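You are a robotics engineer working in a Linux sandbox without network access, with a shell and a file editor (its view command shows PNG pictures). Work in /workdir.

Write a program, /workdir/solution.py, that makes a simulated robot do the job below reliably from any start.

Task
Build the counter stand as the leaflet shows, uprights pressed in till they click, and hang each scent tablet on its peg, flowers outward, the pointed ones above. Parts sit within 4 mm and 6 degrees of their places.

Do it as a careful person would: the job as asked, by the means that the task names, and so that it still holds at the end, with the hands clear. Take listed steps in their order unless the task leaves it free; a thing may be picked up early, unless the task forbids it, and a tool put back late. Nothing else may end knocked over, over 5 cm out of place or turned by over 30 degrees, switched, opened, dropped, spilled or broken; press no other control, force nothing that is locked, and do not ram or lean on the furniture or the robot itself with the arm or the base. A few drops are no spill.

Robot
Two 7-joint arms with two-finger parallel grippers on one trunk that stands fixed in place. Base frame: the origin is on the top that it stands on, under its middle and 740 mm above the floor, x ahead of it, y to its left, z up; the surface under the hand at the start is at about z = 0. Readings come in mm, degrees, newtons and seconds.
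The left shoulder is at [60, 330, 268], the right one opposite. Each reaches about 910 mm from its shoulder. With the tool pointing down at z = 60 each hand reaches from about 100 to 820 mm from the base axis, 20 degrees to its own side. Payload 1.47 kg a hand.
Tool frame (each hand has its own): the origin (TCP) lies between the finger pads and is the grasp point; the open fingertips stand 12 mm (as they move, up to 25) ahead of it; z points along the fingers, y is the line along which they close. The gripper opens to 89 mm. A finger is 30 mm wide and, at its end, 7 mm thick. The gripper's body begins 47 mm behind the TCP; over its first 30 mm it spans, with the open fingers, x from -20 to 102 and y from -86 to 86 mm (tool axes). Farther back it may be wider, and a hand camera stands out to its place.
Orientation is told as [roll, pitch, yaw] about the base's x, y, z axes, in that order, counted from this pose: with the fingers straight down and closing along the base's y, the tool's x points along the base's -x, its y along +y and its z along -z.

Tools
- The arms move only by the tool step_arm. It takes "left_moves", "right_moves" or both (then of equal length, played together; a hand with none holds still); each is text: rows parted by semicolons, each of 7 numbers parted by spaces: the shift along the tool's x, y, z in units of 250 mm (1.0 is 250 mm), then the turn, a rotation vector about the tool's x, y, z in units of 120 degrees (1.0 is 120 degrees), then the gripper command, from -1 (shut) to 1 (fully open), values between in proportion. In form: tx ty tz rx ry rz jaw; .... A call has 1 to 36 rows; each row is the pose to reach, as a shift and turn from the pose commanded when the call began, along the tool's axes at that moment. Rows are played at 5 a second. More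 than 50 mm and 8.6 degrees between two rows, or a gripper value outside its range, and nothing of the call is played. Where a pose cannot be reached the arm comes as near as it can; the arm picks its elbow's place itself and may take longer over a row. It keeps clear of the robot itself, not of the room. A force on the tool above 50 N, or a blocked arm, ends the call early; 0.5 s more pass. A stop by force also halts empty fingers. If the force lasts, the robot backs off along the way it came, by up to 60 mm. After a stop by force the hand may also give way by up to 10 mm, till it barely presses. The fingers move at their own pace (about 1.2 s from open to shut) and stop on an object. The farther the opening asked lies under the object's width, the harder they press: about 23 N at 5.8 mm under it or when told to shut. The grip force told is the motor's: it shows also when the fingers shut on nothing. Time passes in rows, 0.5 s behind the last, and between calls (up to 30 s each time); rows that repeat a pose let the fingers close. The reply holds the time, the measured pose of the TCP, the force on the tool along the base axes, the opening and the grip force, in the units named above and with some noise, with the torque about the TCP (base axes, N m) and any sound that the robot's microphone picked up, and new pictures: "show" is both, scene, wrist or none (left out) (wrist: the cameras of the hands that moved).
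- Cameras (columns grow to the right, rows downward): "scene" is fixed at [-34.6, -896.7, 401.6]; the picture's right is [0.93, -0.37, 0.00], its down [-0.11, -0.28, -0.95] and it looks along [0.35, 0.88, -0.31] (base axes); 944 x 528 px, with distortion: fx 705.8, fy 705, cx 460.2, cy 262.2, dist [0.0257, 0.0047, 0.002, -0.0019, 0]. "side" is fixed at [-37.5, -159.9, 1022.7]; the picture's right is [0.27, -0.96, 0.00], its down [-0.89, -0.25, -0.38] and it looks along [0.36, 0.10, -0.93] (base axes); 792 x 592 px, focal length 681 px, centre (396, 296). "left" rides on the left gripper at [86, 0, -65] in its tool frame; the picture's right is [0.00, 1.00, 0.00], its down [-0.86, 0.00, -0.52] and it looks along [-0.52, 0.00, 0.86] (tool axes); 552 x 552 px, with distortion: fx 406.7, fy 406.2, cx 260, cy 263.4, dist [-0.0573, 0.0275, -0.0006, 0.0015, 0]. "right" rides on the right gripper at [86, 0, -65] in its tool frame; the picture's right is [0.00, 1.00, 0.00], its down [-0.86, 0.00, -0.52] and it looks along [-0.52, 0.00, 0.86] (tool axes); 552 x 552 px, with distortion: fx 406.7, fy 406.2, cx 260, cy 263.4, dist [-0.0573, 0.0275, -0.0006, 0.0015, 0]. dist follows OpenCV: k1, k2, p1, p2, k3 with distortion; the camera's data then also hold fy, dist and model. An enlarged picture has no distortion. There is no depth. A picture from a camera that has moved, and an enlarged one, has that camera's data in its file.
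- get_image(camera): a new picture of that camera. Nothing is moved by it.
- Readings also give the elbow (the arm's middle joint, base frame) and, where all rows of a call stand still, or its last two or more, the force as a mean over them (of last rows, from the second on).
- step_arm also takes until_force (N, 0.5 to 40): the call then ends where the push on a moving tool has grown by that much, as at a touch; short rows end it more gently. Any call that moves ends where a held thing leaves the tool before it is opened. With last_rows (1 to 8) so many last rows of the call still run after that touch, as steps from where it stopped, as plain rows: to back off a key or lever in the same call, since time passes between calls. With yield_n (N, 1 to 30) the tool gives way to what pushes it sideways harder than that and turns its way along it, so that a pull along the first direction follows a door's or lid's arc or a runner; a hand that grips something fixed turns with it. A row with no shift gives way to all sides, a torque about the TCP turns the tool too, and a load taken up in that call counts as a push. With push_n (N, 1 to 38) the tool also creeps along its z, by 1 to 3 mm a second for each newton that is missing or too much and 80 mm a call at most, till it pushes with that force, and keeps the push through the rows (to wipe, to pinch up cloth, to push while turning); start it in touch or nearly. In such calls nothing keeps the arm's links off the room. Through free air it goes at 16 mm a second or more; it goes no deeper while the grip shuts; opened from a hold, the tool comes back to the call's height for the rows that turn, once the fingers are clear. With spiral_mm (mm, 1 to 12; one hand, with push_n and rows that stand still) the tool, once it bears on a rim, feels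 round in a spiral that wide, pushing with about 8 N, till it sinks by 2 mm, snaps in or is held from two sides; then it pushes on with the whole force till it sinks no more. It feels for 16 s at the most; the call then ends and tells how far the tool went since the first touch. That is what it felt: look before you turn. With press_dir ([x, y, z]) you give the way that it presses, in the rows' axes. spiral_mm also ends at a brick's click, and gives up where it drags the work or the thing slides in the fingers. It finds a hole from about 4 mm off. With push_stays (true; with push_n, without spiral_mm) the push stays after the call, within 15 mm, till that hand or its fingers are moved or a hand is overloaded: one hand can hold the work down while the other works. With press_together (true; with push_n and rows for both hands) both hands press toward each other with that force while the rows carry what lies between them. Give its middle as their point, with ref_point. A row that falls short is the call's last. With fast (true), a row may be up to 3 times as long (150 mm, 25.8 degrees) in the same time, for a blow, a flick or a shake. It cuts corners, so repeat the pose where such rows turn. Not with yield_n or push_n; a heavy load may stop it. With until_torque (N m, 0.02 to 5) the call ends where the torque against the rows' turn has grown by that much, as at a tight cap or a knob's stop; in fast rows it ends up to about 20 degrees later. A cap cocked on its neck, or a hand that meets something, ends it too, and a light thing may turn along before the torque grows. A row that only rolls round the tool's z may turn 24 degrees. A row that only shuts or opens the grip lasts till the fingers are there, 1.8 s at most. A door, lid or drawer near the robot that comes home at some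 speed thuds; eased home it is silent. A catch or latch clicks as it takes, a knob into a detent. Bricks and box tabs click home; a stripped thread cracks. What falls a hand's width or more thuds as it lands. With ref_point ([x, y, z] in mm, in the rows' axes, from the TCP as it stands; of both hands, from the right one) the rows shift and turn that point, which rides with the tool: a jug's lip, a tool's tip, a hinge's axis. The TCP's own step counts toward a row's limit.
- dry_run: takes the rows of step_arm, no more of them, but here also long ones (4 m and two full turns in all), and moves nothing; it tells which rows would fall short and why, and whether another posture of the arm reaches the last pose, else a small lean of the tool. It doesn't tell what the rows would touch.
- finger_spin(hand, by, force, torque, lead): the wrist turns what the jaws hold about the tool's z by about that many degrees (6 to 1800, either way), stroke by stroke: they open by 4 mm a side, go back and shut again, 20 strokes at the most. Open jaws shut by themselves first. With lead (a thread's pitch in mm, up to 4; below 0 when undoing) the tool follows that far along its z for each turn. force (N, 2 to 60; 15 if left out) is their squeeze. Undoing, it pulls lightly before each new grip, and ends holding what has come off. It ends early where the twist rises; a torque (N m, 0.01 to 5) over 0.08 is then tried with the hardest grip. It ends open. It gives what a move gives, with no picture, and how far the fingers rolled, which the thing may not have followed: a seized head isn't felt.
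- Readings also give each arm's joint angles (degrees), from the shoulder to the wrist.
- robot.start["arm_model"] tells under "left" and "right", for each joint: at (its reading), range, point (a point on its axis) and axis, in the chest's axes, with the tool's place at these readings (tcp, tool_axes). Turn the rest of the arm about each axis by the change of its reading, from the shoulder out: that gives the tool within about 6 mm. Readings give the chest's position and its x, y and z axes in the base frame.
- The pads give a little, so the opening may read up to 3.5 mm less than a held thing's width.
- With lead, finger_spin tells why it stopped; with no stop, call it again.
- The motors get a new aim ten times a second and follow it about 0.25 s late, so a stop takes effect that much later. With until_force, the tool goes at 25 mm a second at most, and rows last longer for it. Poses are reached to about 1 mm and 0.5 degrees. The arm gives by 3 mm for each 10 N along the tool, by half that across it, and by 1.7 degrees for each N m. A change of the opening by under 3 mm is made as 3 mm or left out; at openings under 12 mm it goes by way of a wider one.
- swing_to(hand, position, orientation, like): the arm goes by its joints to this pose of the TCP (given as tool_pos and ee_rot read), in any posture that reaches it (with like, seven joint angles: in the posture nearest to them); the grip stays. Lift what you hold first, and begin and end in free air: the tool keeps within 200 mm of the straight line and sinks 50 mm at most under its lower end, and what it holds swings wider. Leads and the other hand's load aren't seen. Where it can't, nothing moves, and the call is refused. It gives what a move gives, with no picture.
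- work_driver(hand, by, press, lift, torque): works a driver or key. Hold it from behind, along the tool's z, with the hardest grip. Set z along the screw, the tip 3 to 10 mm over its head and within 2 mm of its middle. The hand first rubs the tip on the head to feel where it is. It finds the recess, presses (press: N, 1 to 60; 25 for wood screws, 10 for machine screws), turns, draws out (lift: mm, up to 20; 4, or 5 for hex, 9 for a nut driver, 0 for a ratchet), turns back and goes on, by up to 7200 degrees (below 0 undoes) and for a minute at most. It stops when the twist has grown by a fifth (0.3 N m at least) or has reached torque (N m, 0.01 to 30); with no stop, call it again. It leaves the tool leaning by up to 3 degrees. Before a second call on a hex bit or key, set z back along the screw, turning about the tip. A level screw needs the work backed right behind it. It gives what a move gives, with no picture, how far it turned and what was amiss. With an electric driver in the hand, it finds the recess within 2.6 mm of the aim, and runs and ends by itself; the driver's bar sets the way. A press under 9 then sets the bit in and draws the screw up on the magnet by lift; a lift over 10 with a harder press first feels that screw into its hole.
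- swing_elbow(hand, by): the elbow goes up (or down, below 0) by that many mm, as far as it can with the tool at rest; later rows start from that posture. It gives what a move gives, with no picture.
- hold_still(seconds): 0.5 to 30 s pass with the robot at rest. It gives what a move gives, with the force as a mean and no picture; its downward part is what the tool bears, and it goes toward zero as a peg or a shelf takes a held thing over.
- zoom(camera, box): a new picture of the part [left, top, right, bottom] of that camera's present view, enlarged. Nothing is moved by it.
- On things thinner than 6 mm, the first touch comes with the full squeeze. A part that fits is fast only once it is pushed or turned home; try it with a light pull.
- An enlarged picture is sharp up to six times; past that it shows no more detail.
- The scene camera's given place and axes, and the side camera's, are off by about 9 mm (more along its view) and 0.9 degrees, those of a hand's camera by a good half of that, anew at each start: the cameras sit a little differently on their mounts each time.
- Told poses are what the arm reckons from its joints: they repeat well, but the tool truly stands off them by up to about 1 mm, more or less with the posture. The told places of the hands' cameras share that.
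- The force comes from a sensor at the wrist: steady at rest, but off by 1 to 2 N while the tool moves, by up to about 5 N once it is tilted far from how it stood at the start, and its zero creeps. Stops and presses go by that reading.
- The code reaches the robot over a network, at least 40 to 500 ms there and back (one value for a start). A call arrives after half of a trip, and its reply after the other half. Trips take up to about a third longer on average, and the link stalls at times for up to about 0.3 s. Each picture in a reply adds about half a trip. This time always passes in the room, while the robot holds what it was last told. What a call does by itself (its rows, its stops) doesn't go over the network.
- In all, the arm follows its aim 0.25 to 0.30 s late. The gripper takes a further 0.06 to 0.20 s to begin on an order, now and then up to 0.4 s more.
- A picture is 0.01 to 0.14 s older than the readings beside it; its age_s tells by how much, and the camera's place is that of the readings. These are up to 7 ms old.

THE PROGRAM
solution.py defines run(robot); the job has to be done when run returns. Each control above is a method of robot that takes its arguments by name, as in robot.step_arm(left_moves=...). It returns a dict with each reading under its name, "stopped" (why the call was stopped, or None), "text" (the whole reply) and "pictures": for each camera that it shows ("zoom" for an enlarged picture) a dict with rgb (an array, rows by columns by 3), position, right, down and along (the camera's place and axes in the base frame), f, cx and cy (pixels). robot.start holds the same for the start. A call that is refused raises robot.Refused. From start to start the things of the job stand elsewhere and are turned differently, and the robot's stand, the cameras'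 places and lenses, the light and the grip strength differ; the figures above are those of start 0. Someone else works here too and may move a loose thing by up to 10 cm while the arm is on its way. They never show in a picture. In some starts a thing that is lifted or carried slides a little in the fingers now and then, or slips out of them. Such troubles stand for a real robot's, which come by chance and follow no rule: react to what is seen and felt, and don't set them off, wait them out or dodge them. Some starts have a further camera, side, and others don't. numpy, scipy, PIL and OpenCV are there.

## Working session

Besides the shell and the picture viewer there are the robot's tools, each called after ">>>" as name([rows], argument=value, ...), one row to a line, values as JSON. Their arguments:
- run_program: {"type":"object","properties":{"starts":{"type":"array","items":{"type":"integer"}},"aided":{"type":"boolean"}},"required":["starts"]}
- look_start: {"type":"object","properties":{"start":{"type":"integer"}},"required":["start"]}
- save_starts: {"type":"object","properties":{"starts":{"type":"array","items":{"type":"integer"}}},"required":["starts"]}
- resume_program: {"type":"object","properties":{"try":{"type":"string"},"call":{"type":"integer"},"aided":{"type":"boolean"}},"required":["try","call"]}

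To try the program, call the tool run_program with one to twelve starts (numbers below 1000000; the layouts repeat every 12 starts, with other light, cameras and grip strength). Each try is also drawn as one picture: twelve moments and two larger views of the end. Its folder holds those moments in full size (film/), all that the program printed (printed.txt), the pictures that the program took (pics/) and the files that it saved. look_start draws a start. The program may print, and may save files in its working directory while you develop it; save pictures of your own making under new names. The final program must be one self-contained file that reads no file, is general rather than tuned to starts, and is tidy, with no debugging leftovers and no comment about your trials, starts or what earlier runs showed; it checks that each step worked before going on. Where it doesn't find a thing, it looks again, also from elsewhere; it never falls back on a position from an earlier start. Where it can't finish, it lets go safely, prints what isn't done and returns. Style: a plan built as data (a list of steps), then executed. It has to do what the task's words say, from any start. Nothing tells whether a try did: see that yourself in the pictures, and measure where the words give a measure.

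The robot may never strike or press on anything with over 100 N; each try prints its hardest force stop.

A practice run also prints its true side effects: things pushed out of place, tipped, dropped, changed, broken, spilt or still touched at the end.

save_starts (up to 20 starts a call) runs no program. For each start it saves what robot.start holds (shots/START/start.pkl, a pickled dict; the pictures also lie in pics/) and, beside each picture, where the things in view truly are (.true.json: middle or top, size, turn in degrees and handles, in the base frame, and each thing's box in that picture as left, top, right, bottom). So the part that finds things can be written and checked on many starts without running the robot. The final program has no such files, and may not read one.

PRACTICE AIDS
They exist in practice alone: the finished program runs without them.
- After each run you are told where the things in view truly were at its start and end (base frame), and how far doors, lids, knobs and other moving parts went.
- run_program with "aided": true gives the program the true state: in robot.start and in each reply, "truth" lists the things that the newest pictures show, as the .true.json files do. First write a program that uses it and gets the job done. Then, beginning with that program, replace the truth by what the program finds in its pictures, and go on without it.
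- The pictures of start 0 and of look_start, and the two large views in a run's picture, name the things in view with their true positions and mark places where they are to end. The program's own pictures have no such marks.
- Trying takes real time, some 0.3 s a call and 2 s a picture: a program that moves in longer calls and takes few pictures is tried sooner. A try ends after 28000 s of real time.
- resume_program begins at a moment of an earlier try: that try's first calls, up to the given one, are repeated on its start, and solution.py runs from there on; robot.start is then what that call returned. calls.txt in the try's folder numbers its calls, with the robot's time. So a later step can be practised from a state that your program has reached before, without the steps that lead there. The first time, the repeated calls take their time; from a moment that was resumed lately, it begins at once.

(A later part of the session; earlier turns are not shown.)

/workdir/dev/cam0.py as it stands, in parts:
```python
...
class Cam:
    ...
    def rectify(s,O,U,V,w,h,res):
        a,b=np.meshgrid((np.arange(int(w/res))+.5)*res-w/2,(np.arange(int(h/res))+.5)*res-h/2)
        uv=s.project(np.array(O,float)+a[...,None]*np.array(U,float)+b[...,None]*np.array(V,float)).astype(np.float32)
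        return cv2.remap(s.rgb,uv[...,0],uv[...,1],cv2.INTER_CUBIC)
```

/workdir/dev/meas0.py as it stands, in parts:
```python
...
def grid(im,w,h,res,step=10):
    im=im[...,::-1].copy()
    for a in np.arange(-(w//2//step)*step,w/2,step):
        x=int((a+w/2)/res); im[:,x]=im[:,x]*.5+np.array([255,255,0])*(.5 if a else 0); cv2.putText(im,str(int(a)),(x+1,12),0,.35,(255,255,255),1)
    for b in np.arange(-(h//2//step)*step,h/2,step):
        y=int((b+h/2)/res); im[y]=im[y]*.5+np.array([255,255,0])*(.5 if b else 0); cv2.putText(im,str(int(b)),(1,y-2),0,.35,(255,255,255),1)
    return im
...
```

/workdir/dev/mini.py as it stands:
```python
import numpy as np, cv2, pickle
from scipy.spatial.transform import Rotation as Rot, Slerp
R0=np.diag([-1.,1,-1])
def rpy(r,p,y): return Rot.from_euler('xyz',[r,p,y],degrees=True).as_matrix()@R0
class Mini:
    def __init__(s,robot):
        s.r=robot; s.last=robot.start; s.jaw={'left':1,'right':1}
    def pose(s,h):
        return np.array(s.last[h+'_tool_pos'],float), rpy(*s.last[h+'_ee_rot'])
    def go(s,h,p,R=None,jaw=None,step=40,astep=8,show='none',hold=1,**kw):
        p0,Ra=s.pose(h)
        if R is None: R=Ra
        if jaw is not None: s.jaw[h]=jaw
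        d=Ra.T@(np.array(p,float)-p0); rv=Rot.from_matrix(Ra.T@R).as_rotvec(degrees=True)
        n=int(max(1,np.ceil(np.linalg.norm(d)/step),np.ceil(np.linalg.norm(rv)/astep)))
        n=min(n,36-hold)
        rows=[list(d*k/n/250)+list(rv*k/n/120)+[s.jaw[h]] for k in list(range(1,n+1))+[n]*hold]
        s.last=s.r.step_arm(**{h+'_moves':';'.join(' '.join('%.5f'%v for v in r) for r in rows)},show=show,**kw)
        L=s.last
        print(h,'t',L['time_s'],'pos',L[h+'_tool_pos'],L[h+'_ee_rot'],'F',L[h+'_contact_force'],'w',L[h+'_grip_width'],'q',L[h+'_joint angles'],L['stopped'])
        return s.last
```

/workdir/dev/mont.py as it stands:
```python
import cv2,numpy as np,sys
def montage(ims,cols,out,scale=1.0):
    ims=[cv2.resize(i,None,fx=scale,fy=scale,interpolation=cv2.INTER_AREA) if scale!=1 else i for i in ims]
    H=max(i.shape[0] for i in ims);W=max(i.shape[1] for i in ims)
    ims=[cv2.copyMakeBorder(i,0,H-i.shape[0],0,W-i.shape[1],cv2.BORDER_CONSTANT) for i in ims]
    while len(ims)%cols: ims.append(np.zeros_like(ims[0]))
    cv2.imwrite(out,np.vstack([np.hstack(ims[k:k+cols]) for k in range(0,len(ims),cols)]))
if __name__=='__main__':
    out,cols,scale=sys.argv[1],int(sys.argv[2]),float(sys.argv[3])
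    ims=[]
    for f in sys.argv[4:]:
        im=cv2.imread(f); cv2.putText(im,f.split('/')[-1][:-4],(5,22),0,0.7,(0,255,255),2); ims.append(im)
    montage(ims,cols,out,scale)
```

```bash
cd /workdir; cat dev/mini.py > solution.py; cat >> solution.py <<'EOF'
CAM=np.array([86,0,-65.]); AL=np.array([-0.5175,0,0.8557])
def run(robot):
    m=Mini(robot)
    log=[]
    def keep(tag,r,cam):
        p=r['pictures'][cam]; log.append(dict(tag=tag,pic=p,state={k:v for k,v in m.last.items() if k not in('pictures','text')}))
    def swing(h,p,o,like):
        t=m.last['time_s']
        m.last=robot.swing_to(hand=h,position=p,orientation=o,like=like); L=m.last
        print('swing',h,L['time_s']-t,L[h+'_tool_pos'],L[h+'_ee_rot'],L[h+'_joint angles'])
    m.go('left',[400,250,400],rpy(0,0,30))
    swing('left',[400,220,380],[0,-58.8,-90],[20,0,0,100,0,60,-100]) if 0 else None
    m.go('right',[350,-200,300],rpy(0,0,0))
    # left camera looks along -y, level
    R=rpy(0,-58.8,-90)
    m.go('left',[420,200,400],rpy(0,0,30))
    swing('left',[350,150,430],[0,-58.8,-90],[0,-20,20,120,90,90,0])
    for tag,R,jaw in(('side',rpy(0,0,0),-0.6),('front',rpy(0,0,-90),1),('front',rpy(0,0,-90),0.1),('front',rpy(0,0,-90),-0.6)):
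        m.go('right',[350,-200,300],R,jaw=jaw,hold=8)
        keep(tag,robot.get_image(camera='left'),'left')
    keep('frontz',robot.zoom(camera='left',box=[130,100,390,360]),'zoom')
    keep('own',robot.get_image(camera='right'),'right')
    m.go('right',[350,-200,300],rpy(0,0,0),jaw=0,hold=8)
    keep('sidez',robot.zoom(camera='left',box=[130,100,390,360]),'zoom')
    keep('own',robot.get_image(camera='right'),'right')
    m.go('right',[350,-350,350],rpy(0,0,-30),jaw=1)
    swing('left',[388,203,330],[0,0,90],[20,0,0,100,0,70,-70])
    print(m.last['text'])
    m.go('left',[388,203,260],rpy(0,0,87),jaw=-0.1,hold=5,show='wrist')
    m.go('left',[388,203,172],step=15,show='wrist')
    m.go('left',[388,203,172],jaw=-1,hold=8,show='wrist'); print(m.last['text'])
    m.go('left',[388,203,230],step=8,show='wrist')
    yaw=np.radians(-87); ex=np.array([np.cos(yaw),np.sin(yaw),0]); ey=np.array([-ex[1],ex[0],0])
    H=np.array([354,-73,0])-138*ex+42*ey
    m.go('left',H+[0,0,220],step=20,show='wrist',hold=3)
    keep('held',robot.zoom(camera='left',box=[190,170,330,310]),'zoom')
    print(m.last.get('truth'))
    m.go('left',H+[0,0,192],step=10,hold=3)
    for z in range(190,168,-2):
        m.go('left',H+[0,0,z],step=10,hold=2)
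        if 'sound' in m.last['text'] or m.last['stopped']: print(m.last['text'])
    m.go('left',m.pose('left')[0],push_n=25,hold=15); print(m.last['text'])
    m.go('left',m.pose('left')[0],jaw=0,hold=6,show='wrist')
    m.go('left',H+[0,0,300],step=20,show='wrist')
    pickle.dump(log,open('log.pkl','wb'))
EOF
```

```text
(no output)
```

>>> run_program(starts=[0], aided=true)

```text
start 0: the program ran to its end; ended at 79 s after 40 calls; force stops 0; side effects: none; picture: runs/004_start0/film.png
truly, at the start (base frame, mm): marble stand base middle [354.0, -73.0, 12.0], turned -87.0 degrees; plain peg rail middle [145.0, -10.0, 11.0], turned -81.0 degrees; arched scent tablet middle [266.0, -389.0, 37.0], turned -99.0 degrees; arched scent tablet middle [171.0, -306.0, 37.0], turned -99.0 degrees; arched scent tablet middle [329.0, -330.0, 37.0], turned -99.0 degrees; arched scent tablet middle [212.0, -381.0, 37.0], turned -99.0 degrees; slotted peg rail middle [527.0, 98.0, 11.0], turned -78.0 degrees; pointed scent tablet middle [160.0, -373.0, 37.0], turned -99.0 degrees; pointed scent tablet middle [318.0, -398.0, 37.0], turned -99.0 degrees; pointed scent tablet middle [223.0, -314.0, 37.0], turned -99.0 degrees; pointed scent tablet middle [276.0, -322.0, 37.0], turned -99.0 degrees; header sign middle [214.0, 229.0, 31.0], turned -112.0 degrees; short upright middle [341.0, 262.0, 65.0], turned -93.0 degrees; short upright middle [338.0, 206.0, 65.0], turned -93.0 degrees; tall upright middle [391.0, 259.0, 107.0], turned -93.0 degrees; tall upright middle [388.0, 203.0, 107.0], turned -93.0 degrees
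truly, at the end (base frame, mm): marble stand base middle [354.0, -73.0, 12.0], turned -87.0 degrees; plain peg rail middle [145.0, -10.0, 11.0], turned -81.0 degrees; arched scent tablet middle [266.0, -389.0, 37.0], turned -99.0 degrees; arched scent tablet middle [171.0, -306.0, 37.0], turned -99.0 degrees; arched scent tablet middle [329.0, -330.0, 37.0], turned -99.0 degrees; arched scent tablet middle [212.0, -381.0, 37.0], turned -99.0 degrees; slotted peg rail middle [527.0, 98.0, 11.0], turned -78.0 degrees; pointed scent tablet middle [160.0, -373.0, 37.0], turned -99.0 degrees; pointed scent tablet middle [318.0, -398.0, 37.0], turned -99.0 degrees; pointed scent tablet middle [223.0, -314.0, 37.0], turned -99.0 degrees; pointed scent tablet middle [276.0, -322.0, 37.0], turned -99.0 degrees; header sign middle [214.0, 229.0, 31.0], turned -112.0 degrees; short upright middle [341.0, 262.0, 65.0], turned -93.0 degrees; short upright middle [338.0, 206.0, 65.0], turned -93.0 degrees; tall upright middle [391.0, 259.0, 107.0], turned -93.0 degrees; tall upright middle [390.0, 67.0, 107.0], turned -93.0 degrees
-6.7, 12.1, 131.0, 1.3, 55.6, -55.3] None
left t 57.4 pos [388.9, 66.7, 185.3] [-0.3, -0.3, 86.9] F [-0.1, 0.1, -0.3] w 15.9 q [26.4, -6.4, 12.2, 131.3, 1.2, 55.0, -55.3] None
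left t 58.9 pos [389.6, 67.4, 184.3] [-0.2, -0.2, 86.9] F [-0.3, -0.2, -0.2] w 15.9 q [26.3, -6.4, 12.1, 131.4, 1.3, 54.7, -55.5] None
left t 60.3 pos [388.2, 66.9, 182.2] [-0.4, -0.3, 86.9] F [0.4, 0.1, -0.7] w 15.9 q [26.4, -6.4, 12.2, 131.8, 1.1, 54.3, -55.1] None
left t 61.7 pos [388.3, 66.9, 180.0] [-0.3, -0.3, 86.9] F [0.2, 0.1, -0.5] w 15.9 q [26.4, -6.2, 12.2, 131.9, 1.1, 54.0, -55.2] None
left t 63.1 pos [389.3, 66.6, 177.9] [-0.2, -0.3, 86.9] F [-0.3, -0.1, -0.4] w 15.9 q [26.4, -5.7, 12.2, 131.9, 1.1, 53.7, -55.2] None
left t 64.5 pos [388.6, 67.6, 176.0] [-0.3, -0.2, 86.9] F [0.0, -0.3, -0.2] w 15.9 q [26.3, -5.8, 12.2, 132.3, 1.1, 53.3, -55.3] None
left t 66.0 pos [388.8, 67.6, 173.8] [-0.2, -0.3, 86.9] F [-0.4, -0.2, 0.4] w 15.9 q [26.3, -5.6, 12.2, 132.4, 1.0, 53.0, -55.2] None
left t 67.4 pos [388.6, 66.5, 173.9] [-0.3, -0.4, 86.9] F [0.0, 0.1, 2.4] w 15.9 q [26.4, -5.5, 12.3, 132.3, 0.8, 53.0, -54.9] None
left t 68.8 pos [389.5, 65.8, 173.8] [-0.3, -0.2, 86.9] F [-1.3, 0.0, 9.4] w 15.9 q [26.4, -5.3, 12.3, 132.2, 1.0, 52.9, -55.1] None
left t 72.8 pos [390.4, 64.5, 159.4] [-0.3, -0.1, 86.9] F [-7.2, 3.0, 24.6] w 15.9 q [26.3, -3.8, 12.4, 133.2, 0.8, 50.3, -54.9] None
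time_s: 72.8
left_tool_pos: [390.4, 64.5, 159.4]
left_ee_rot: [-0.3, -0.1, 86.9]
left_contact_force: [-7.2, 3.0, 24.6]
left_mean force: [-5.42, 2.55, 20.65]
left_moment: [0.19, 0.37, 0.03]
left_grip_width: 15.9
left_finger_force: 22.7
left_joint angles: [26.3, -3.8, 12.4, 133.2, 0.8, 50.3, -54.9]
left_elbow: [83.0, 305.9, 564.0]
right_tool_pos: [349.7, -350.3, 350.0]
right_ee_rot: [-0.1, -0.1, -30.0]
right_contact_force: [-0.1, -0.2, -0.2]
right_mean force: [-0.12, -0.11, -0.12]
right_moment: [0.03, -0.01, -0.01]
right_grip_width: 88.7
right_finger_force: 0.1
right_joint angles: [45.2, -45.4, -30.6, 127.7, -21.5, 93.2, -128.6]
right_elbow: [-45.9, -475.0, 506.0]
left joints allow a turn about the tool's z of: [120.0, -230.0]
chest position: [-0.2, 0.0, 267.9]
chest axes: [[1.0, 0.0, 0.0003], [0.0, 1.0, 0.0], [-0.0003, 0.0, 1.0]]
heard: snap
left t 76.5 pos [389.9, 64.7, 159.5] [-0.4, 0.0, 86.9] F [-0.5, -0.2, 0.6] w 44.7 q [26.3, -4.1, 12.4, 133.5, 0.9, 50.1, -54.9] None
left t 79.2 pos [388.5, 69.2, 287.1] [-0.2, 0.0, 86.9] F [-0.3, -0.2, -0.2] w 44.7 q [25.9, -11.7, 11.5, 119.4, 2.3, 71.9, -56.7] None
```

```bash
cd /workdir; grep -E "^(left t|right t|swing|heard)" runs/004_start0/printed.txt | head -24; python3 -c "
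import pickle,sys,cv2
sys.path.insert(0,'dev')
from mont import *
L=pickle.load(open('runs/004_start0/log.pkl','rb'))
print([(i,l['tag']) for i,l in enumerate(L)])
import glob
fs=sorted(glob.glob('runs/004_start0/pics/*_left.png'))[-7:]
montage([l['pic']['rgb'][...,::-1].copy() for l in L]+[cv2.imread(f) for f in fs],6,'tmp/a.png',0.58)
"
```

```text
left t 1.9 pos [399.7, 250.4, 400.3] [-0.1, 0.0, 30.0] F [-0.1, -0.2, 0.1] w 88.7 q [31.5, -24.0, -13.5, 111.1, -5.4, 92.2, -131.1] None
right t 3.4 pos [350.1, -200.0, 300.3] [0.1, 0.0, -0.1] F [-0.2, 0.0, -0.1] w 88.7 q [61.6, -37.1, -28.1, 133.5, -16.7, 80.6, -138.6] None
left t 4.8 pos [419.8, 199.3, 399.6] [0.0, 0.1, 29.9] F [-0.4, -0.2, -0.2] w 88.7 q [33.4, -17.1, -10.8, 105.8, -3.1, 91.0, -127.1] None
swing left 4.8999999999999995 [350.2, 150.4, 430.0] [0.0, -59.0, -89.9] [-39.7, -40.0, 20.1, 132.3, 68.1, 109.0, 73.1]
right t 13.4 pos [350.3, -200.0, 299.9] [0.1, 0.0, 0.0] F [0.0, 0.0, -0.2] w 17.7 q [61.6, -37.1, -28.1, 133.6, -16.7, 80.5, -138.7] None
right t 18.6 pos [350.0, -200.0, 299.8] [-0.2, -0.1, -90.1] F [0.0, 0.1, 0.1] w 88.7 q [39.3, -32.4, -11.8, 134.0, -6.4, 78.1, -59.2] None
right t 21.5 pos [349.7, -199.8, 299.6] [-0.2, -0.1, -90.1] F [-0.1, 0.0, 0.0] w 48.7 q [39.3, -32.4, -11.8, 134.0, -6.4, 78.1, -59.2] None
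right t 24.5 pos [349.7, -200.3, 300.3] [0.5, 0.2, -90.1] F [0.0, -0.1, -0.1] w 18.0 q [40.8, -33.2, -12.9, 134.5, -7.3, 77.7, -58.4] None
right t 30.5 pos [350.5, -199.9, 300.2] [0.0, 0.0, 0.3] F [0.2, -0.2, 0.0] w 44.7 q [60.8, -36.7, -27.6, 133.4, -16.3, 80.4, -139.4] None
right t 33.1 pos [349.8, -350.8, 349.9] [-0.1, -0.1, -30.1] F [0.1, 0.0, -0.1] w 88.7 q [45.2, -45.5, -30.7, 127.7, -21.5, 93.2, -128.6] None
swing left 3.799999999999997 [388.1, 203.3, 330.5] [0.2, 0.1, 90.2] [19.6, -24.6, 1.2, 123.9, 0.7, 80.9, -69.3]
left t 39.1 pos [387.6, 203.1, 259.4] [-0.2, -0.3, 86.9] F [-0.3, 0.0, 0.1] w 40.0 q [20.2, -24.3, 1.0, 135.3, 0.1, 68.8, -72.0] None
left t 41.5 pos [388.6, 202.7, 171.6] [-0.2, -0.3, 86.9] F [0.0, -0.1, -0.1] w 40.0 q [20.2, -18.7, 1.1, 145.7, 0.0, 52.9, -71.8] None
left t 44.8 pos [388.6, 202.6, 172.6] [-0.2, -0.3, 86.9] F [-0.2, -0.1, 0.3] w 15.9 q [20.2, -18.8, 1.1, 145.6, 0.0, 53.2, -71.8] None
left t 47.6 pos [386.9, 203.5, 229.6] [-0.2, -0.3, 86.9] F [-0.2, -0.1, -0.6] w 15.9 q [20.3, -23.3, 1.0, 139.5, 0.0, 63.7, -71.9] None
left t 50.5 pos [388.5, 66.9, 220.6] [-0.2, -0.3, 86.9] F [-0.2, -0.2, -0.1] w 15.9 q [26.4, -8.9, 11.9, 127.7, 1.7, 61.0, -55.7] None
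left t 53.0 pos [388.7, 67.0, 191.9] [-0.2, -0.3, 86.9] F [-0.4, -0.2, -0.3] w 15.9 q [26.4, -7.0, 12.1, 130.7, 1.3, 56.1, -55.4] None
left t 54.5 pos [388.6, 66.9, 189.7] [-0.2, -0.3, 86.9] F [-0.3, -0.1, -0.3] w 15.9 q [26.4, -6.8, 12.1, 130.9, 1.3, 55.8, -55.4] None
left t 56.0 pos [388.6, 67.0, 188.7] [-0.2, -0.3, 86.9] F [-0.2, -0.2, -0.1] w 15.9 q [26.4, -6.7, 12.1, 131.0, 1.3, 55.6, -55.3] None
left t 57.4 pos [388.9, 66.7, 185.3] [-0.3, -0.3, 86.9] F [-0.1, 0.1, -0.3] w 15.9 q [26.4, -6.4, 12.2, 131.3, 1.2, 55.0, -55.3] None
left t 58.9 pos [389.6, 67.4, 184.3] [-0.2, -0.2, 86.9] F [-0.3, -0.2, -0.2] w 15.9 q [26.3, -6.4, 12.1, 131.4, 1.3, 54.7, -55.5] None
left t 60.3 pos [388.2, 66.9, 182.2] [-0.4, -0.3, 86.9] F [0.4, 0.1, -0.7] w 15.9 q [26.4, -6.4, 12.2, 131.8, 1.1, 54.3, -55.1] None
left t 61.7 pos [388.3, 66.9, 180.0] [-0.3, -0.3, 86.9] F [0.2, 0.1, -0.5] w 15.9 q [26.4, -6.2, 12.2, 131.9, 1.1, 54.0, -55.2] None
left t 63.1 pos [389.3, 66.6, 177.9] [-0.2, -0.3, 86.9] F [-0.3, -0.1, -0.4] w 15.9 q [26.4, -5.7, 12.2, 131.9, 1.1, 53.7, -55.2] None
[(0, 'side'), (1, 'front'), (2, 'front'), (3, 'front'), (4, 'frontz'), (5, 'own'), (6, 'sidez'), (7, 'own'), (8, 'held')]
```

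View /workdir/tmp/a.png

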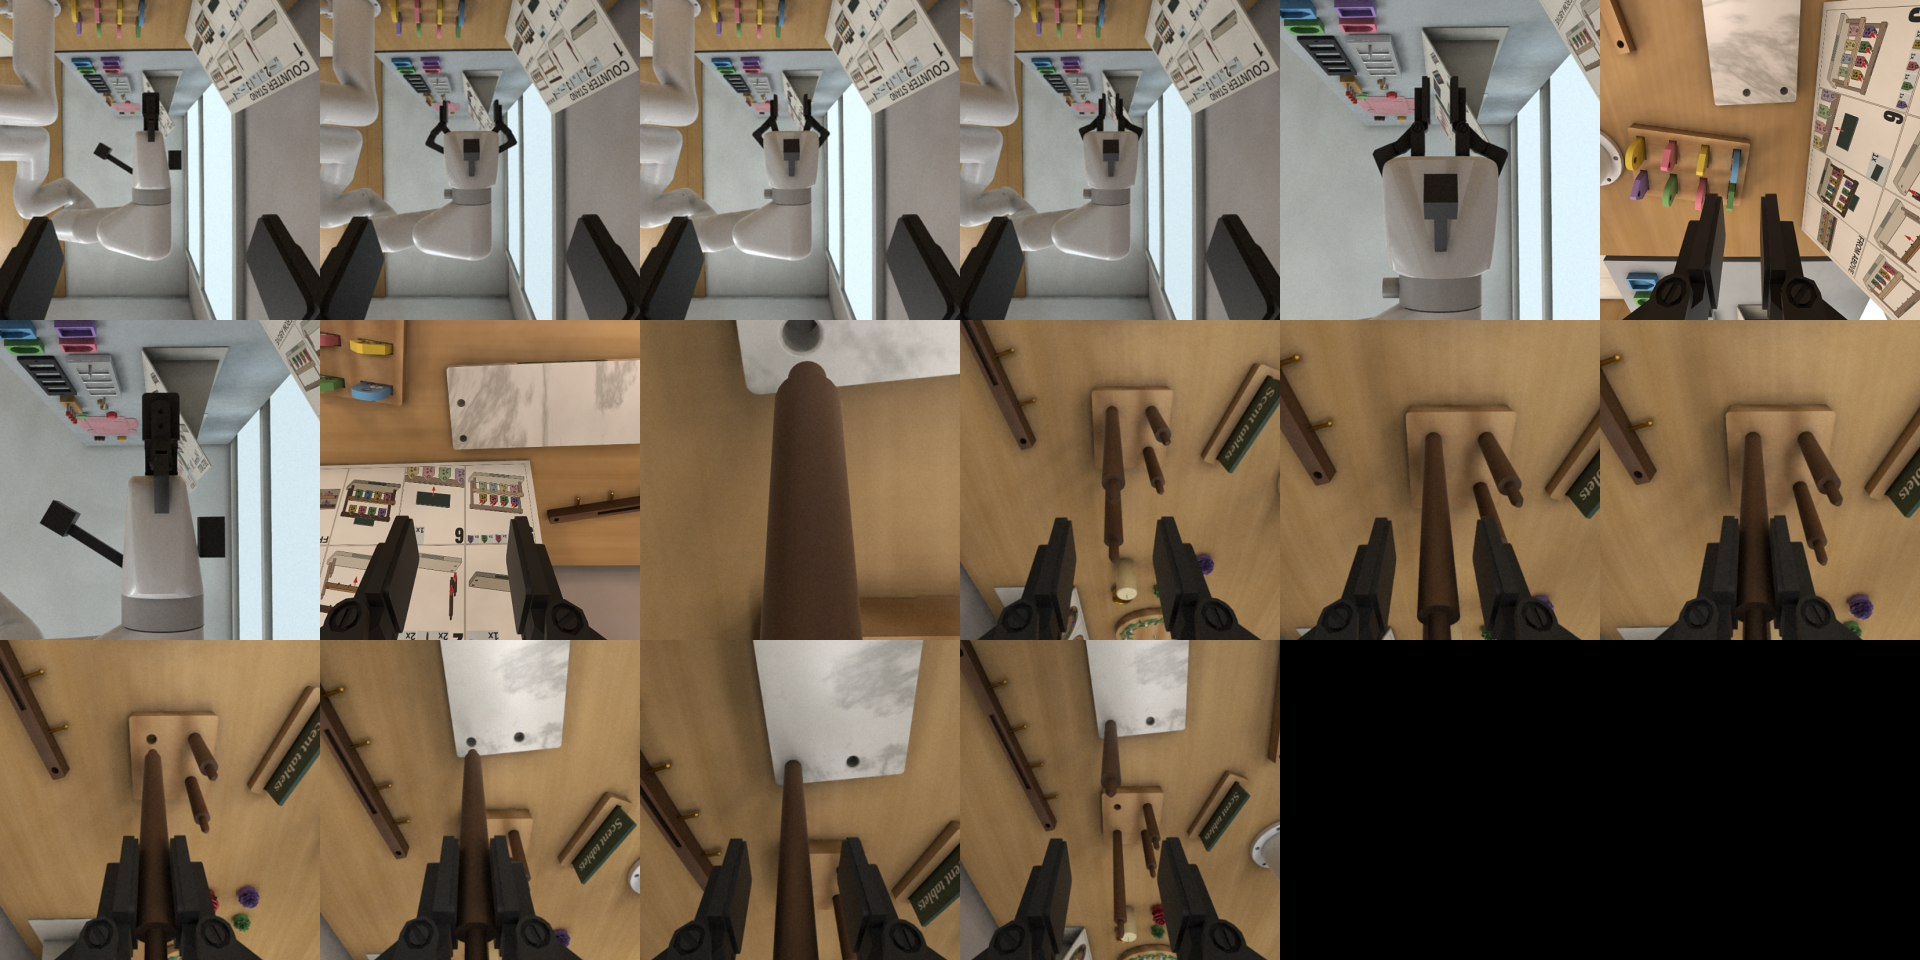

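```bash
cd /workdir; cat > dev/meas2.py <<'EOF'
import sys; sys.path.insert(0,'dev')
from meas0 import *
from kin0 import rpy
L=pickle.load(open('runs/004_start0/log.pkl','rb'))
ims=[]
for i,u,w,h,c,res in((6,0,220,220,-70,.33),(4,1,220,220,-70,.33),(2,1,220,220,-70,.33),(1,1,220,220,-70,.33),(0,0,440,440,-170,.66),(1,1,440,440,-170,.66)):
    s=L[i]['state']; p=np.array(s['right_tool_pos']); R=rpy(*s['right_ee_rot']); cam=Cam(L[i]['pic'],C['l'])
    im=cam.rectify(p+R[:,2]*c,R[:,u],R[:,2],w,h,res); im=np.clip(255*(im/255.)**.6,0,255).astype(np.uint8)
    ims.append(grid(im,w,h,res,10 if w<300 else 20))
montage(ims,3,'tmp/a.png')
EOF
python3 dev/meas2.py
```

```text
(no output)
```

View /workdir/tmp/a.png

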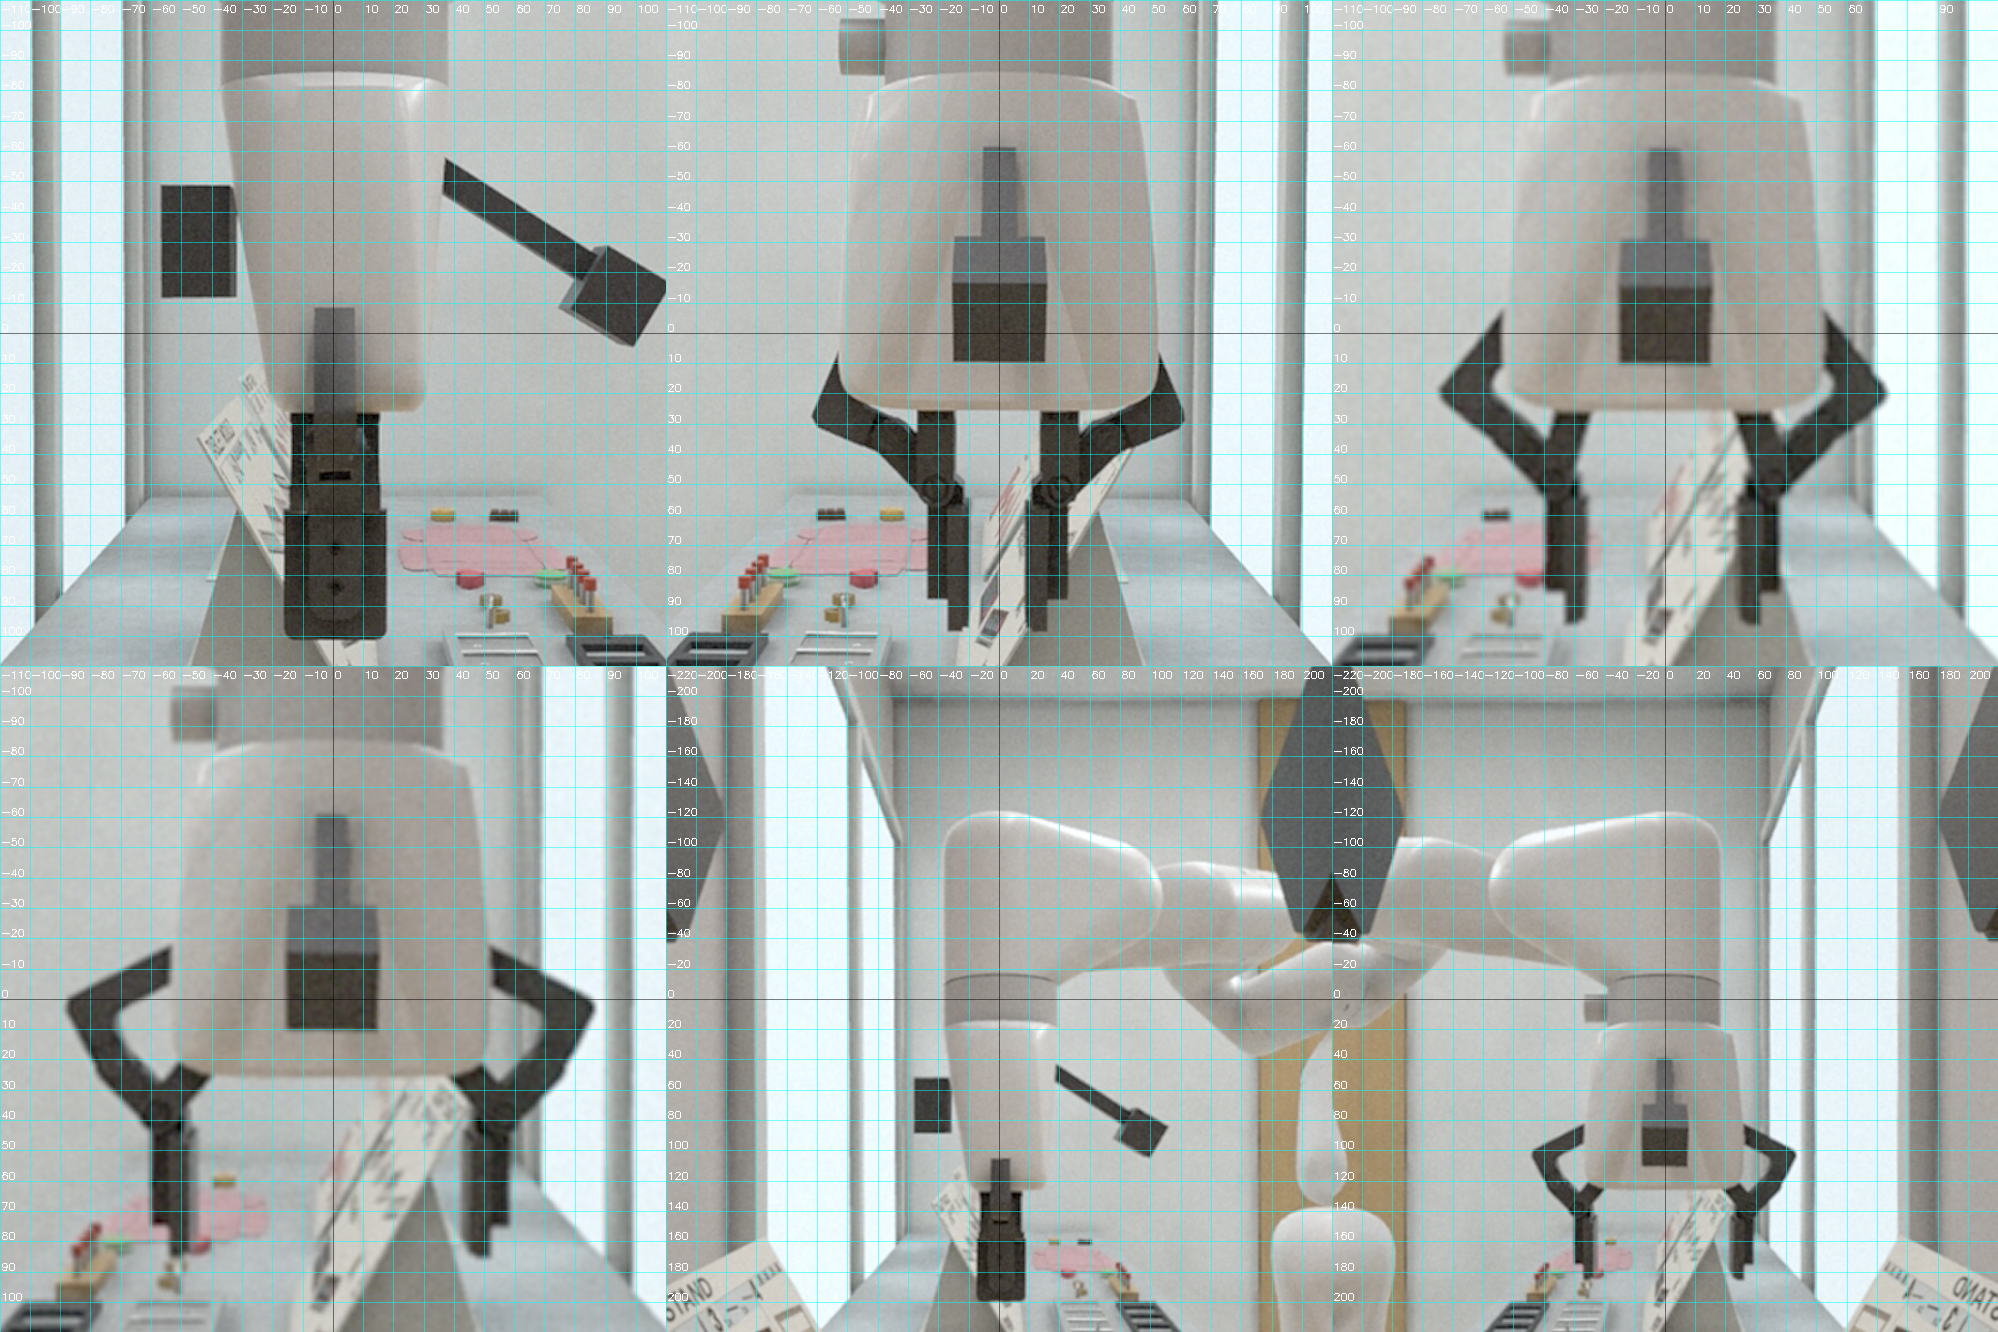

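```bash
cd /workdir; cat > dev/mini.py <<'EOF'
import numpy as np, cv2, pickle
from scipy.spatial.transform import Rotation as Rot, Slerp
np.set_printoptions(suppress=True,precision=1,linewidth=200)
R0=np.diag([-1.,1,-1])
def rpy(r,p,y): return Rot.from_euler('xyz',[r,p,y],degrees=True).as_matrix()@R0
class Mini:
    def __init__(s,robot):
        s.r=robot; s.last=robot.start; s.jaw={'left':1,'right':1}; s.cmd={h:s.pose(h) for h in s.jaw}
    def pose(s,h):
        return np.array(s.last[h+'_tool_pos'],float), rpy(*s.last[h+'_ee_rot'])
    def go(s,h,p,R=None,w=None,step=40,astep=8,show='none',hold=1,**kw):
        p0,Ra=s.cmd[h]
        if R is None: R=Ra
        if p is None: p=p0
        p=np.array(p,float)
        if w is not None: s.jaw[h]=w/44.35-1
        d=Ra.T@(p-p0); rv=Rot.from_matrix(Ra.T@R).as_rotvec(degrees=True)
        n=int(max(1,np.ceil(np.linalg.norm(d)/step),np.ceil(np.linalg.norm(rv)/astep)))
        n=min(n,36-hold)
        rows=[list(d*k/n/250)+list(rv*k/n/120)+[s.jaw[h]] for k in list(range(1,n+1))+[n]*hold]
        s.last=s.r.step_arm(**{h+'_moves':';'.join(' '.join('%.5f'%v for v in r) for r in rows)},show=show,**kw)
        L=s.last; pm,Rm=s.pose(h)
        print(h[0],L['time_s'],'pos',pm,'err',pm-p,Rot.from_matrix(Rm@R.T).as_rotvec(degrees=True),'F',L[h+'_contact_force'],'w',L[h+'_grip_width'],'q',np.round(L[h+'_joint angles']).astype(int),L['stopped'],L.get('heard',''),{k:v for k,v in kw.items()} or '')
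        s.cmd[h]=(p,R) if not(L['stopped'] or 'push_n' in kw) else (pm,R)
        return s.last
    def swing(s,h,p,o,like):
        t=s.last['time_s']
        s.last=s.r.swing_to(hand=h,position=[float(v) for v in p],orientation=[float(v) for v in o],like=like); L=s.last
        print('swing',h,round(L['time_s']-t,1),s.pose(h)[0]-p,L[h+'_ee_rot'],L[h+'_joint angles']); s.cmd[h]=(np.array(p,float),rpy(*o))
EOF
cat dev/mini.py > solution.py; cat >> solution.py <<'EOF'
def run(robot):
    m=Mini(robot); Z=np.array([0,0,1.])
    def frame(x,y,yaw):
        yaw=np.radians(yaw); ex=np.array([np.cos(yaw),np.sin(yaw),0]); ey=np.array([-ex[1],ex[0],0])
        return lambda a,b,c: np.array([x,y,0])+a*ex+b*ey+c*Z
    B=frame(354,-73,-87)
    m.go('right',[350,-400,380],rpy(0,0,-40))
    m.swing('left',[388,203,330],[0,0,90],[20,0,0,100,0,70,-70])
    p=np.array([388,203,260.])
    m.go('left',p,w=34)
    for k in range(3): m.go('left',p,hold=3)
    for d in ([.5,0,0],[1,0,0],[1.5,0,0],[1.5,.5,0],[1.5,1,0],[1.5,1,-.5],[1.5,1,-1],[0,0,0],[0,0,-2],[0,0,-4],[0,0,-6]): m.go('left',p+d)
    for (x,y,top,hole,yaw) in ((388,203,206,(138,42),60),(391,259,206,(-138,42),90),(338,206,122,(138,-12),155),(341,262,122,(-138,-12),155)):
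        z=top-44
        m.go('left',[x,y,260],rpy(0,0,90),w=34)
        m.go('left',[x,y,z],step=20)
        m.go('left',None,w=0,hold=1)
        m.go('left',[x,y,z+40],step=15)
        m.go('left',[x,y,230 if top>200 else 210])
        H=B(*hole,0)
        if top<200:
            m.go('left',B(hole[0],-70,215),rpy(0,0,90))
            m.go('left',B(hole[0],-70,215),rpy(0,0,yaw+3))
            m.go('left',B(hole[0],-70,245))
            m.go('left',H+Z*245)
        else: m.go('left',H+Z*230,rpy(0,0,yaw))
        m.go('left',H+Z*(z+22),step=20,show='wrist')
        m.go('left',H+Z*(z-10),step=4,until_force=6)
        m.go('left',m.cmd['left'][0]-Z*14,step=1,until_force=28)
        print(m.last['text'].split('\n')[-1])
        m.go('left',None,w=30,hold=1)
        m.go('left',H+Z*260,step=30)
        if top<200: m.go('left',B(hole[0],-70,260),rpy(0,0,90))
    for (x,y,yaw,row,zz) in ((145,-10,-81,-12,101),(527,98,-78,42,185)):
        F=frame(x,y,yaw)
        m.go('left',F(0,13,260),rpy(0,0,yaw+180),w=40)
        m.go('left',F(0,13,29),step=25,show='wrist')
        m.go('left',None,w=0,hold=1)
        m.go('left',F(0,13,270),step=25,show='wrist')
        m.go('left',B(0,row-(30 if row<0 else 0),270),rpy(0,0,93))
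        m.go('left',B(0,row,zz+29+30),step=20,show='both')
        m.go('left',B(0,row,zz+29-6),step=3,until_force=6,show='wrist')
        m.go('left',None,w=36,hold=1)
        m.go('left',B(0,row,290),step=25,show='both')
    m.go('left',[350,300,330],rpy(0,0,90))
    T=frame(329,-330,-99)
    R=rpy(0,-12,-9)
    m.swing('right',T(0,0,200),[0,-12,-9],[40,-20,-30,140,0,60,-140])
    G=T(0,-7,50)
    m.go('right',G+Z*60,w=54,show='wrist')
    m.go('right',G,step=15,show='wrist')
    m.go('right',None,w=0,hold=1,show='wrist')
    m.go('right',G+Z*120,step=15,show='wrist')
    m.go('right',B(30,-110,170),rpy(0,-12,3),show='wrist')
    m.go('right',B(30,-75,107),step=20,show='wrist')
    robot.zoom(camera='right',box=[130,290,390,550])
    m.go('right',B(30,-37,107),step=3,until_force=3,show='both')
    m.go('right',B(30,-37,104),step=1,until_force=2)
    m.go('right',None,w=47,hold=1,show='both')
    m.go('right',B(30,-80,110),step=10,show='both')
    m.go('right',B(30,-110,170),step=20,show='both')
EOF
```

```text
(no output)
```

>>> run_program(starts=[0], aided=true)

```text
start 0: the program ran to its end; ended at 217 s after 101 calls; force stops 0; side effects: none; picture: runs/005_start0/film.png
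truly, at the start (base frame, mm): marble stand base middle [354.0, -73.0, 12.0], turned -87.0 degrees; plain peg rail middle [145.0, -10.0, 11.0], turned -81.0 degrees; arched scent tablet middle [266.0, -389.0, 37.0], turned -99.0 degrees; arched scent tablet middle [171.0, -306.0, 37.0], turned -99.0 degrees; arched scent tablet middle [329.0, -330.0, 37.0], turned -99.0 degrees; arched scent tablet middle [212.0, -381.0, 37.0], turned -99.0 degrees; slotted peg rail middle [527.0, 98.0, 11.0], turned -78.0 degrees; pointed scent tablet middle [160.0, -373.0, 37.0], turned -99.0 degrees; pointed scent tablet middle [318.0, -398.0, 37.0], turned -99.0 degrees; pointed scent tablet middle [223.0, -314.0, 37.0], turned -99.0 degrees; pointed scent tablet middle [276.0, -322.0, 37.0], turned -99.0 degrees; header sign middle [214.0, 229.0, 31.0], turned -112.0 degrees; short upright middle [341.0, 262.0, 65.0], turned -93.0 degrees; short upright middle [338.0, 206.0, 65.0], turned -93.0 degrees; tall upright middle [391.0, 259.0, 107.0], turned -93.0 degrees; tall upright middle [388.0, 203.0, 107.0], turned -93.0 degrees
truly, at the end (base frame, mm): marble stand base middle [354.0, -73.0, 12.0], turned -87.0 degrees; plain peg rail middle [330.0, -74.0, 113.0], turned -87.0 degrees; arched scent tablet middle [266.0, -389.0, 37.0], turned -99.0 degrees; arched scent tablet middle [171.0, -306.0, 37.0], turned -99.0 degrees; arched scent tablet middle [325.0, -105.0, 90.0], turned -87.0 degrees; arched scent tablet middle [212.0, -381.0, 37.0], turned -99.0 degrees; slotted peg rail middle [383.0, -71.0, 197.0], turned -87.0 degrees; pointed scent tablet middle [160.0, -373.0, 37.0], turned -99.0 degrees; pointed scent tablet middle [318.0, -398.0, 37.0], turned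 -99.0 degrees; pointed scent tablet middle [223.0, -314.0, 37.0], turned -99.0 degrees; pointed scent tablet middle [276.0, -322.0, 37.0], turned -99.0 degrees; header sign middle [214.0, 229.0, 31.0], turned -112.0 degrees; short upright middle [336.0, 64.0, 65.0], turned -27.0 degrees; short upright middle [349.0, -211.0, 65.0], turned -26.0 degrees; tall upright middle [390.0, 67.0, 107.0], turned -93.0 degrees; tall upright middle [403.0, -209.0, 107.0], turned -123.0 degrees
, -1.0] w 18.0 q [ 24  11  28 103  -5  68 -33] None  
l 182.8 pos [395.6 -71.6 216.3] err [-0.3 -0.8  8.3] [-0.2 -0.1 -0.2] F [-0.3, -0.2, 0.5] w 18.0 q [ 24  12  28 106  -6  64 -33] stopped in row 12 (left hand): the force on the tool changed by as much as was asked; the commanded pose now lies on the row's line, as far along as the tool got  {'until_force': 6}
l 184.5 pos [395.6 -71.6 216.2] err [ 0.   0.  -0.1] [-0.2 -0.  -0.2] F [-0.5, -0.2, -0.1] w 36.5 q [ 24  12  28 106  -6  64 -33] None  
l 186.2 pos [395.5 -70.6 290.2] err [-0.4  0.2  0.2] [-0.2 -0.1 -0.2] F [-0.5, -0.3, -0.3] w 36.5 q [ 24   9  28  96  -5  75 -34] None  
l 189.4 pos [349.5 300.9 330.4] err [-0.5  0.9  0.4] [ 0.2 -0.2 -0.1] F [-0.1, -0.2, -0.2] w 36.5 q [ 10 -37  -3 133  -2  84 -82] None  
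swing right 1.9 [ 0.3  0.  -0.1] [-0.2, -11.9, -9.0] [26.1, -56.2, -22.6, 164.2, -26.5, 60.7, -148.5]
r 192.9 pos [ 321.4 -329.   109.7] err [-0.7 -0.1 -0.3] [-0.2  0.1 -0. ] F [0.3, -0.4, 0.3] w 53.9 q [  22  -47  -28  176  -36   40 -146] None  
r 194.8 pos [ 322.4 -328.7   50. ] err [0.3 0.2 0. ] [-0.2  0.1 -0. ] F [0.2, -0.4, 0.2] w 53.9 q [  18  -25  -30  178  -45   17 -140] None  
r 197.1 pos [ 322.4 -328.6   50.2] err [0.3 0.3 0.2] [-0.2  0.1 -0. ] F [0.2, -0.2, 0.4] w 41.5 q [  18  -25  -30  178  -45   17 -140] None  
r 199.9 pos [ 321.4 -328.1  170.2] err [-0.7  0.8  0.2] [-0.2  0.1 -0. ] F [0.3, -0.3, -0.1] w 41.5 q [  25  -57  -24  169  -29   56 -147] None  
r 202.3 pos [ 245.  -109.   169.6] err [-0.7 -0.3 -0.4] [0.1 0.  0.1] F [0.2, -0.4, -0.2] w 41.5 q [  54  -40    2  163  -10   50 -121] None  
r 204.2 pos [ 280.1 -107.   106.3] err [-0.6 -0.1 -0.7] [ 0.  -0.1  0.1] F [0.4, -0.2, -0.1] w 41.5 q [  49  -24    0  165  -16   32 -121] None  
r 208.4 pos [ 318.9 -104.9  106.5] err [ 0.3 -0.  -0.5] [ 0.1 -0.1  0. ] F [0.2, -0.4, -0.1] w 41.5 q [  46  -18   -3  160  -18   29 -125] None  {'until_force': 3}
r 210.3 pos [ 318.7 -104.8  104.3] err [0.1 0.1 0.3] [ 0.1 -0.1  0.1] F [0.2, -0.3, -0.1] w 41.5 q [  46  -17   -3  160  -18   29 -125] None  {'until_force': 2}
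r 211.9 pos [ 318.8 -104.8  104.3] err [0.2 0.1 0.3] [ 0.1 -0.1  0.1] F [0.1, -0.3, 0.1] w 47.6 q [  46  -17   -3  160  -18   29 -125] None  
r 214.2 pos [ 276.  -107.7  109.4] err [ 0.3 -0.6 -0.6] [ 0.1 -0.1  0.1] F [0.3, -0.4, 0.0] w 47.6 q [  49  -26    0  166  -16   33 -121] None  
r 216.3 pos [ 244.8 -108.9  169.9] err [-0.9 -0.2 -0.1] [ 0.1 -0.1  0.1] F [0.2, -0.4, -0.1] w 47.6 q [  53  -40    3  163  -10   50 -122] None
```

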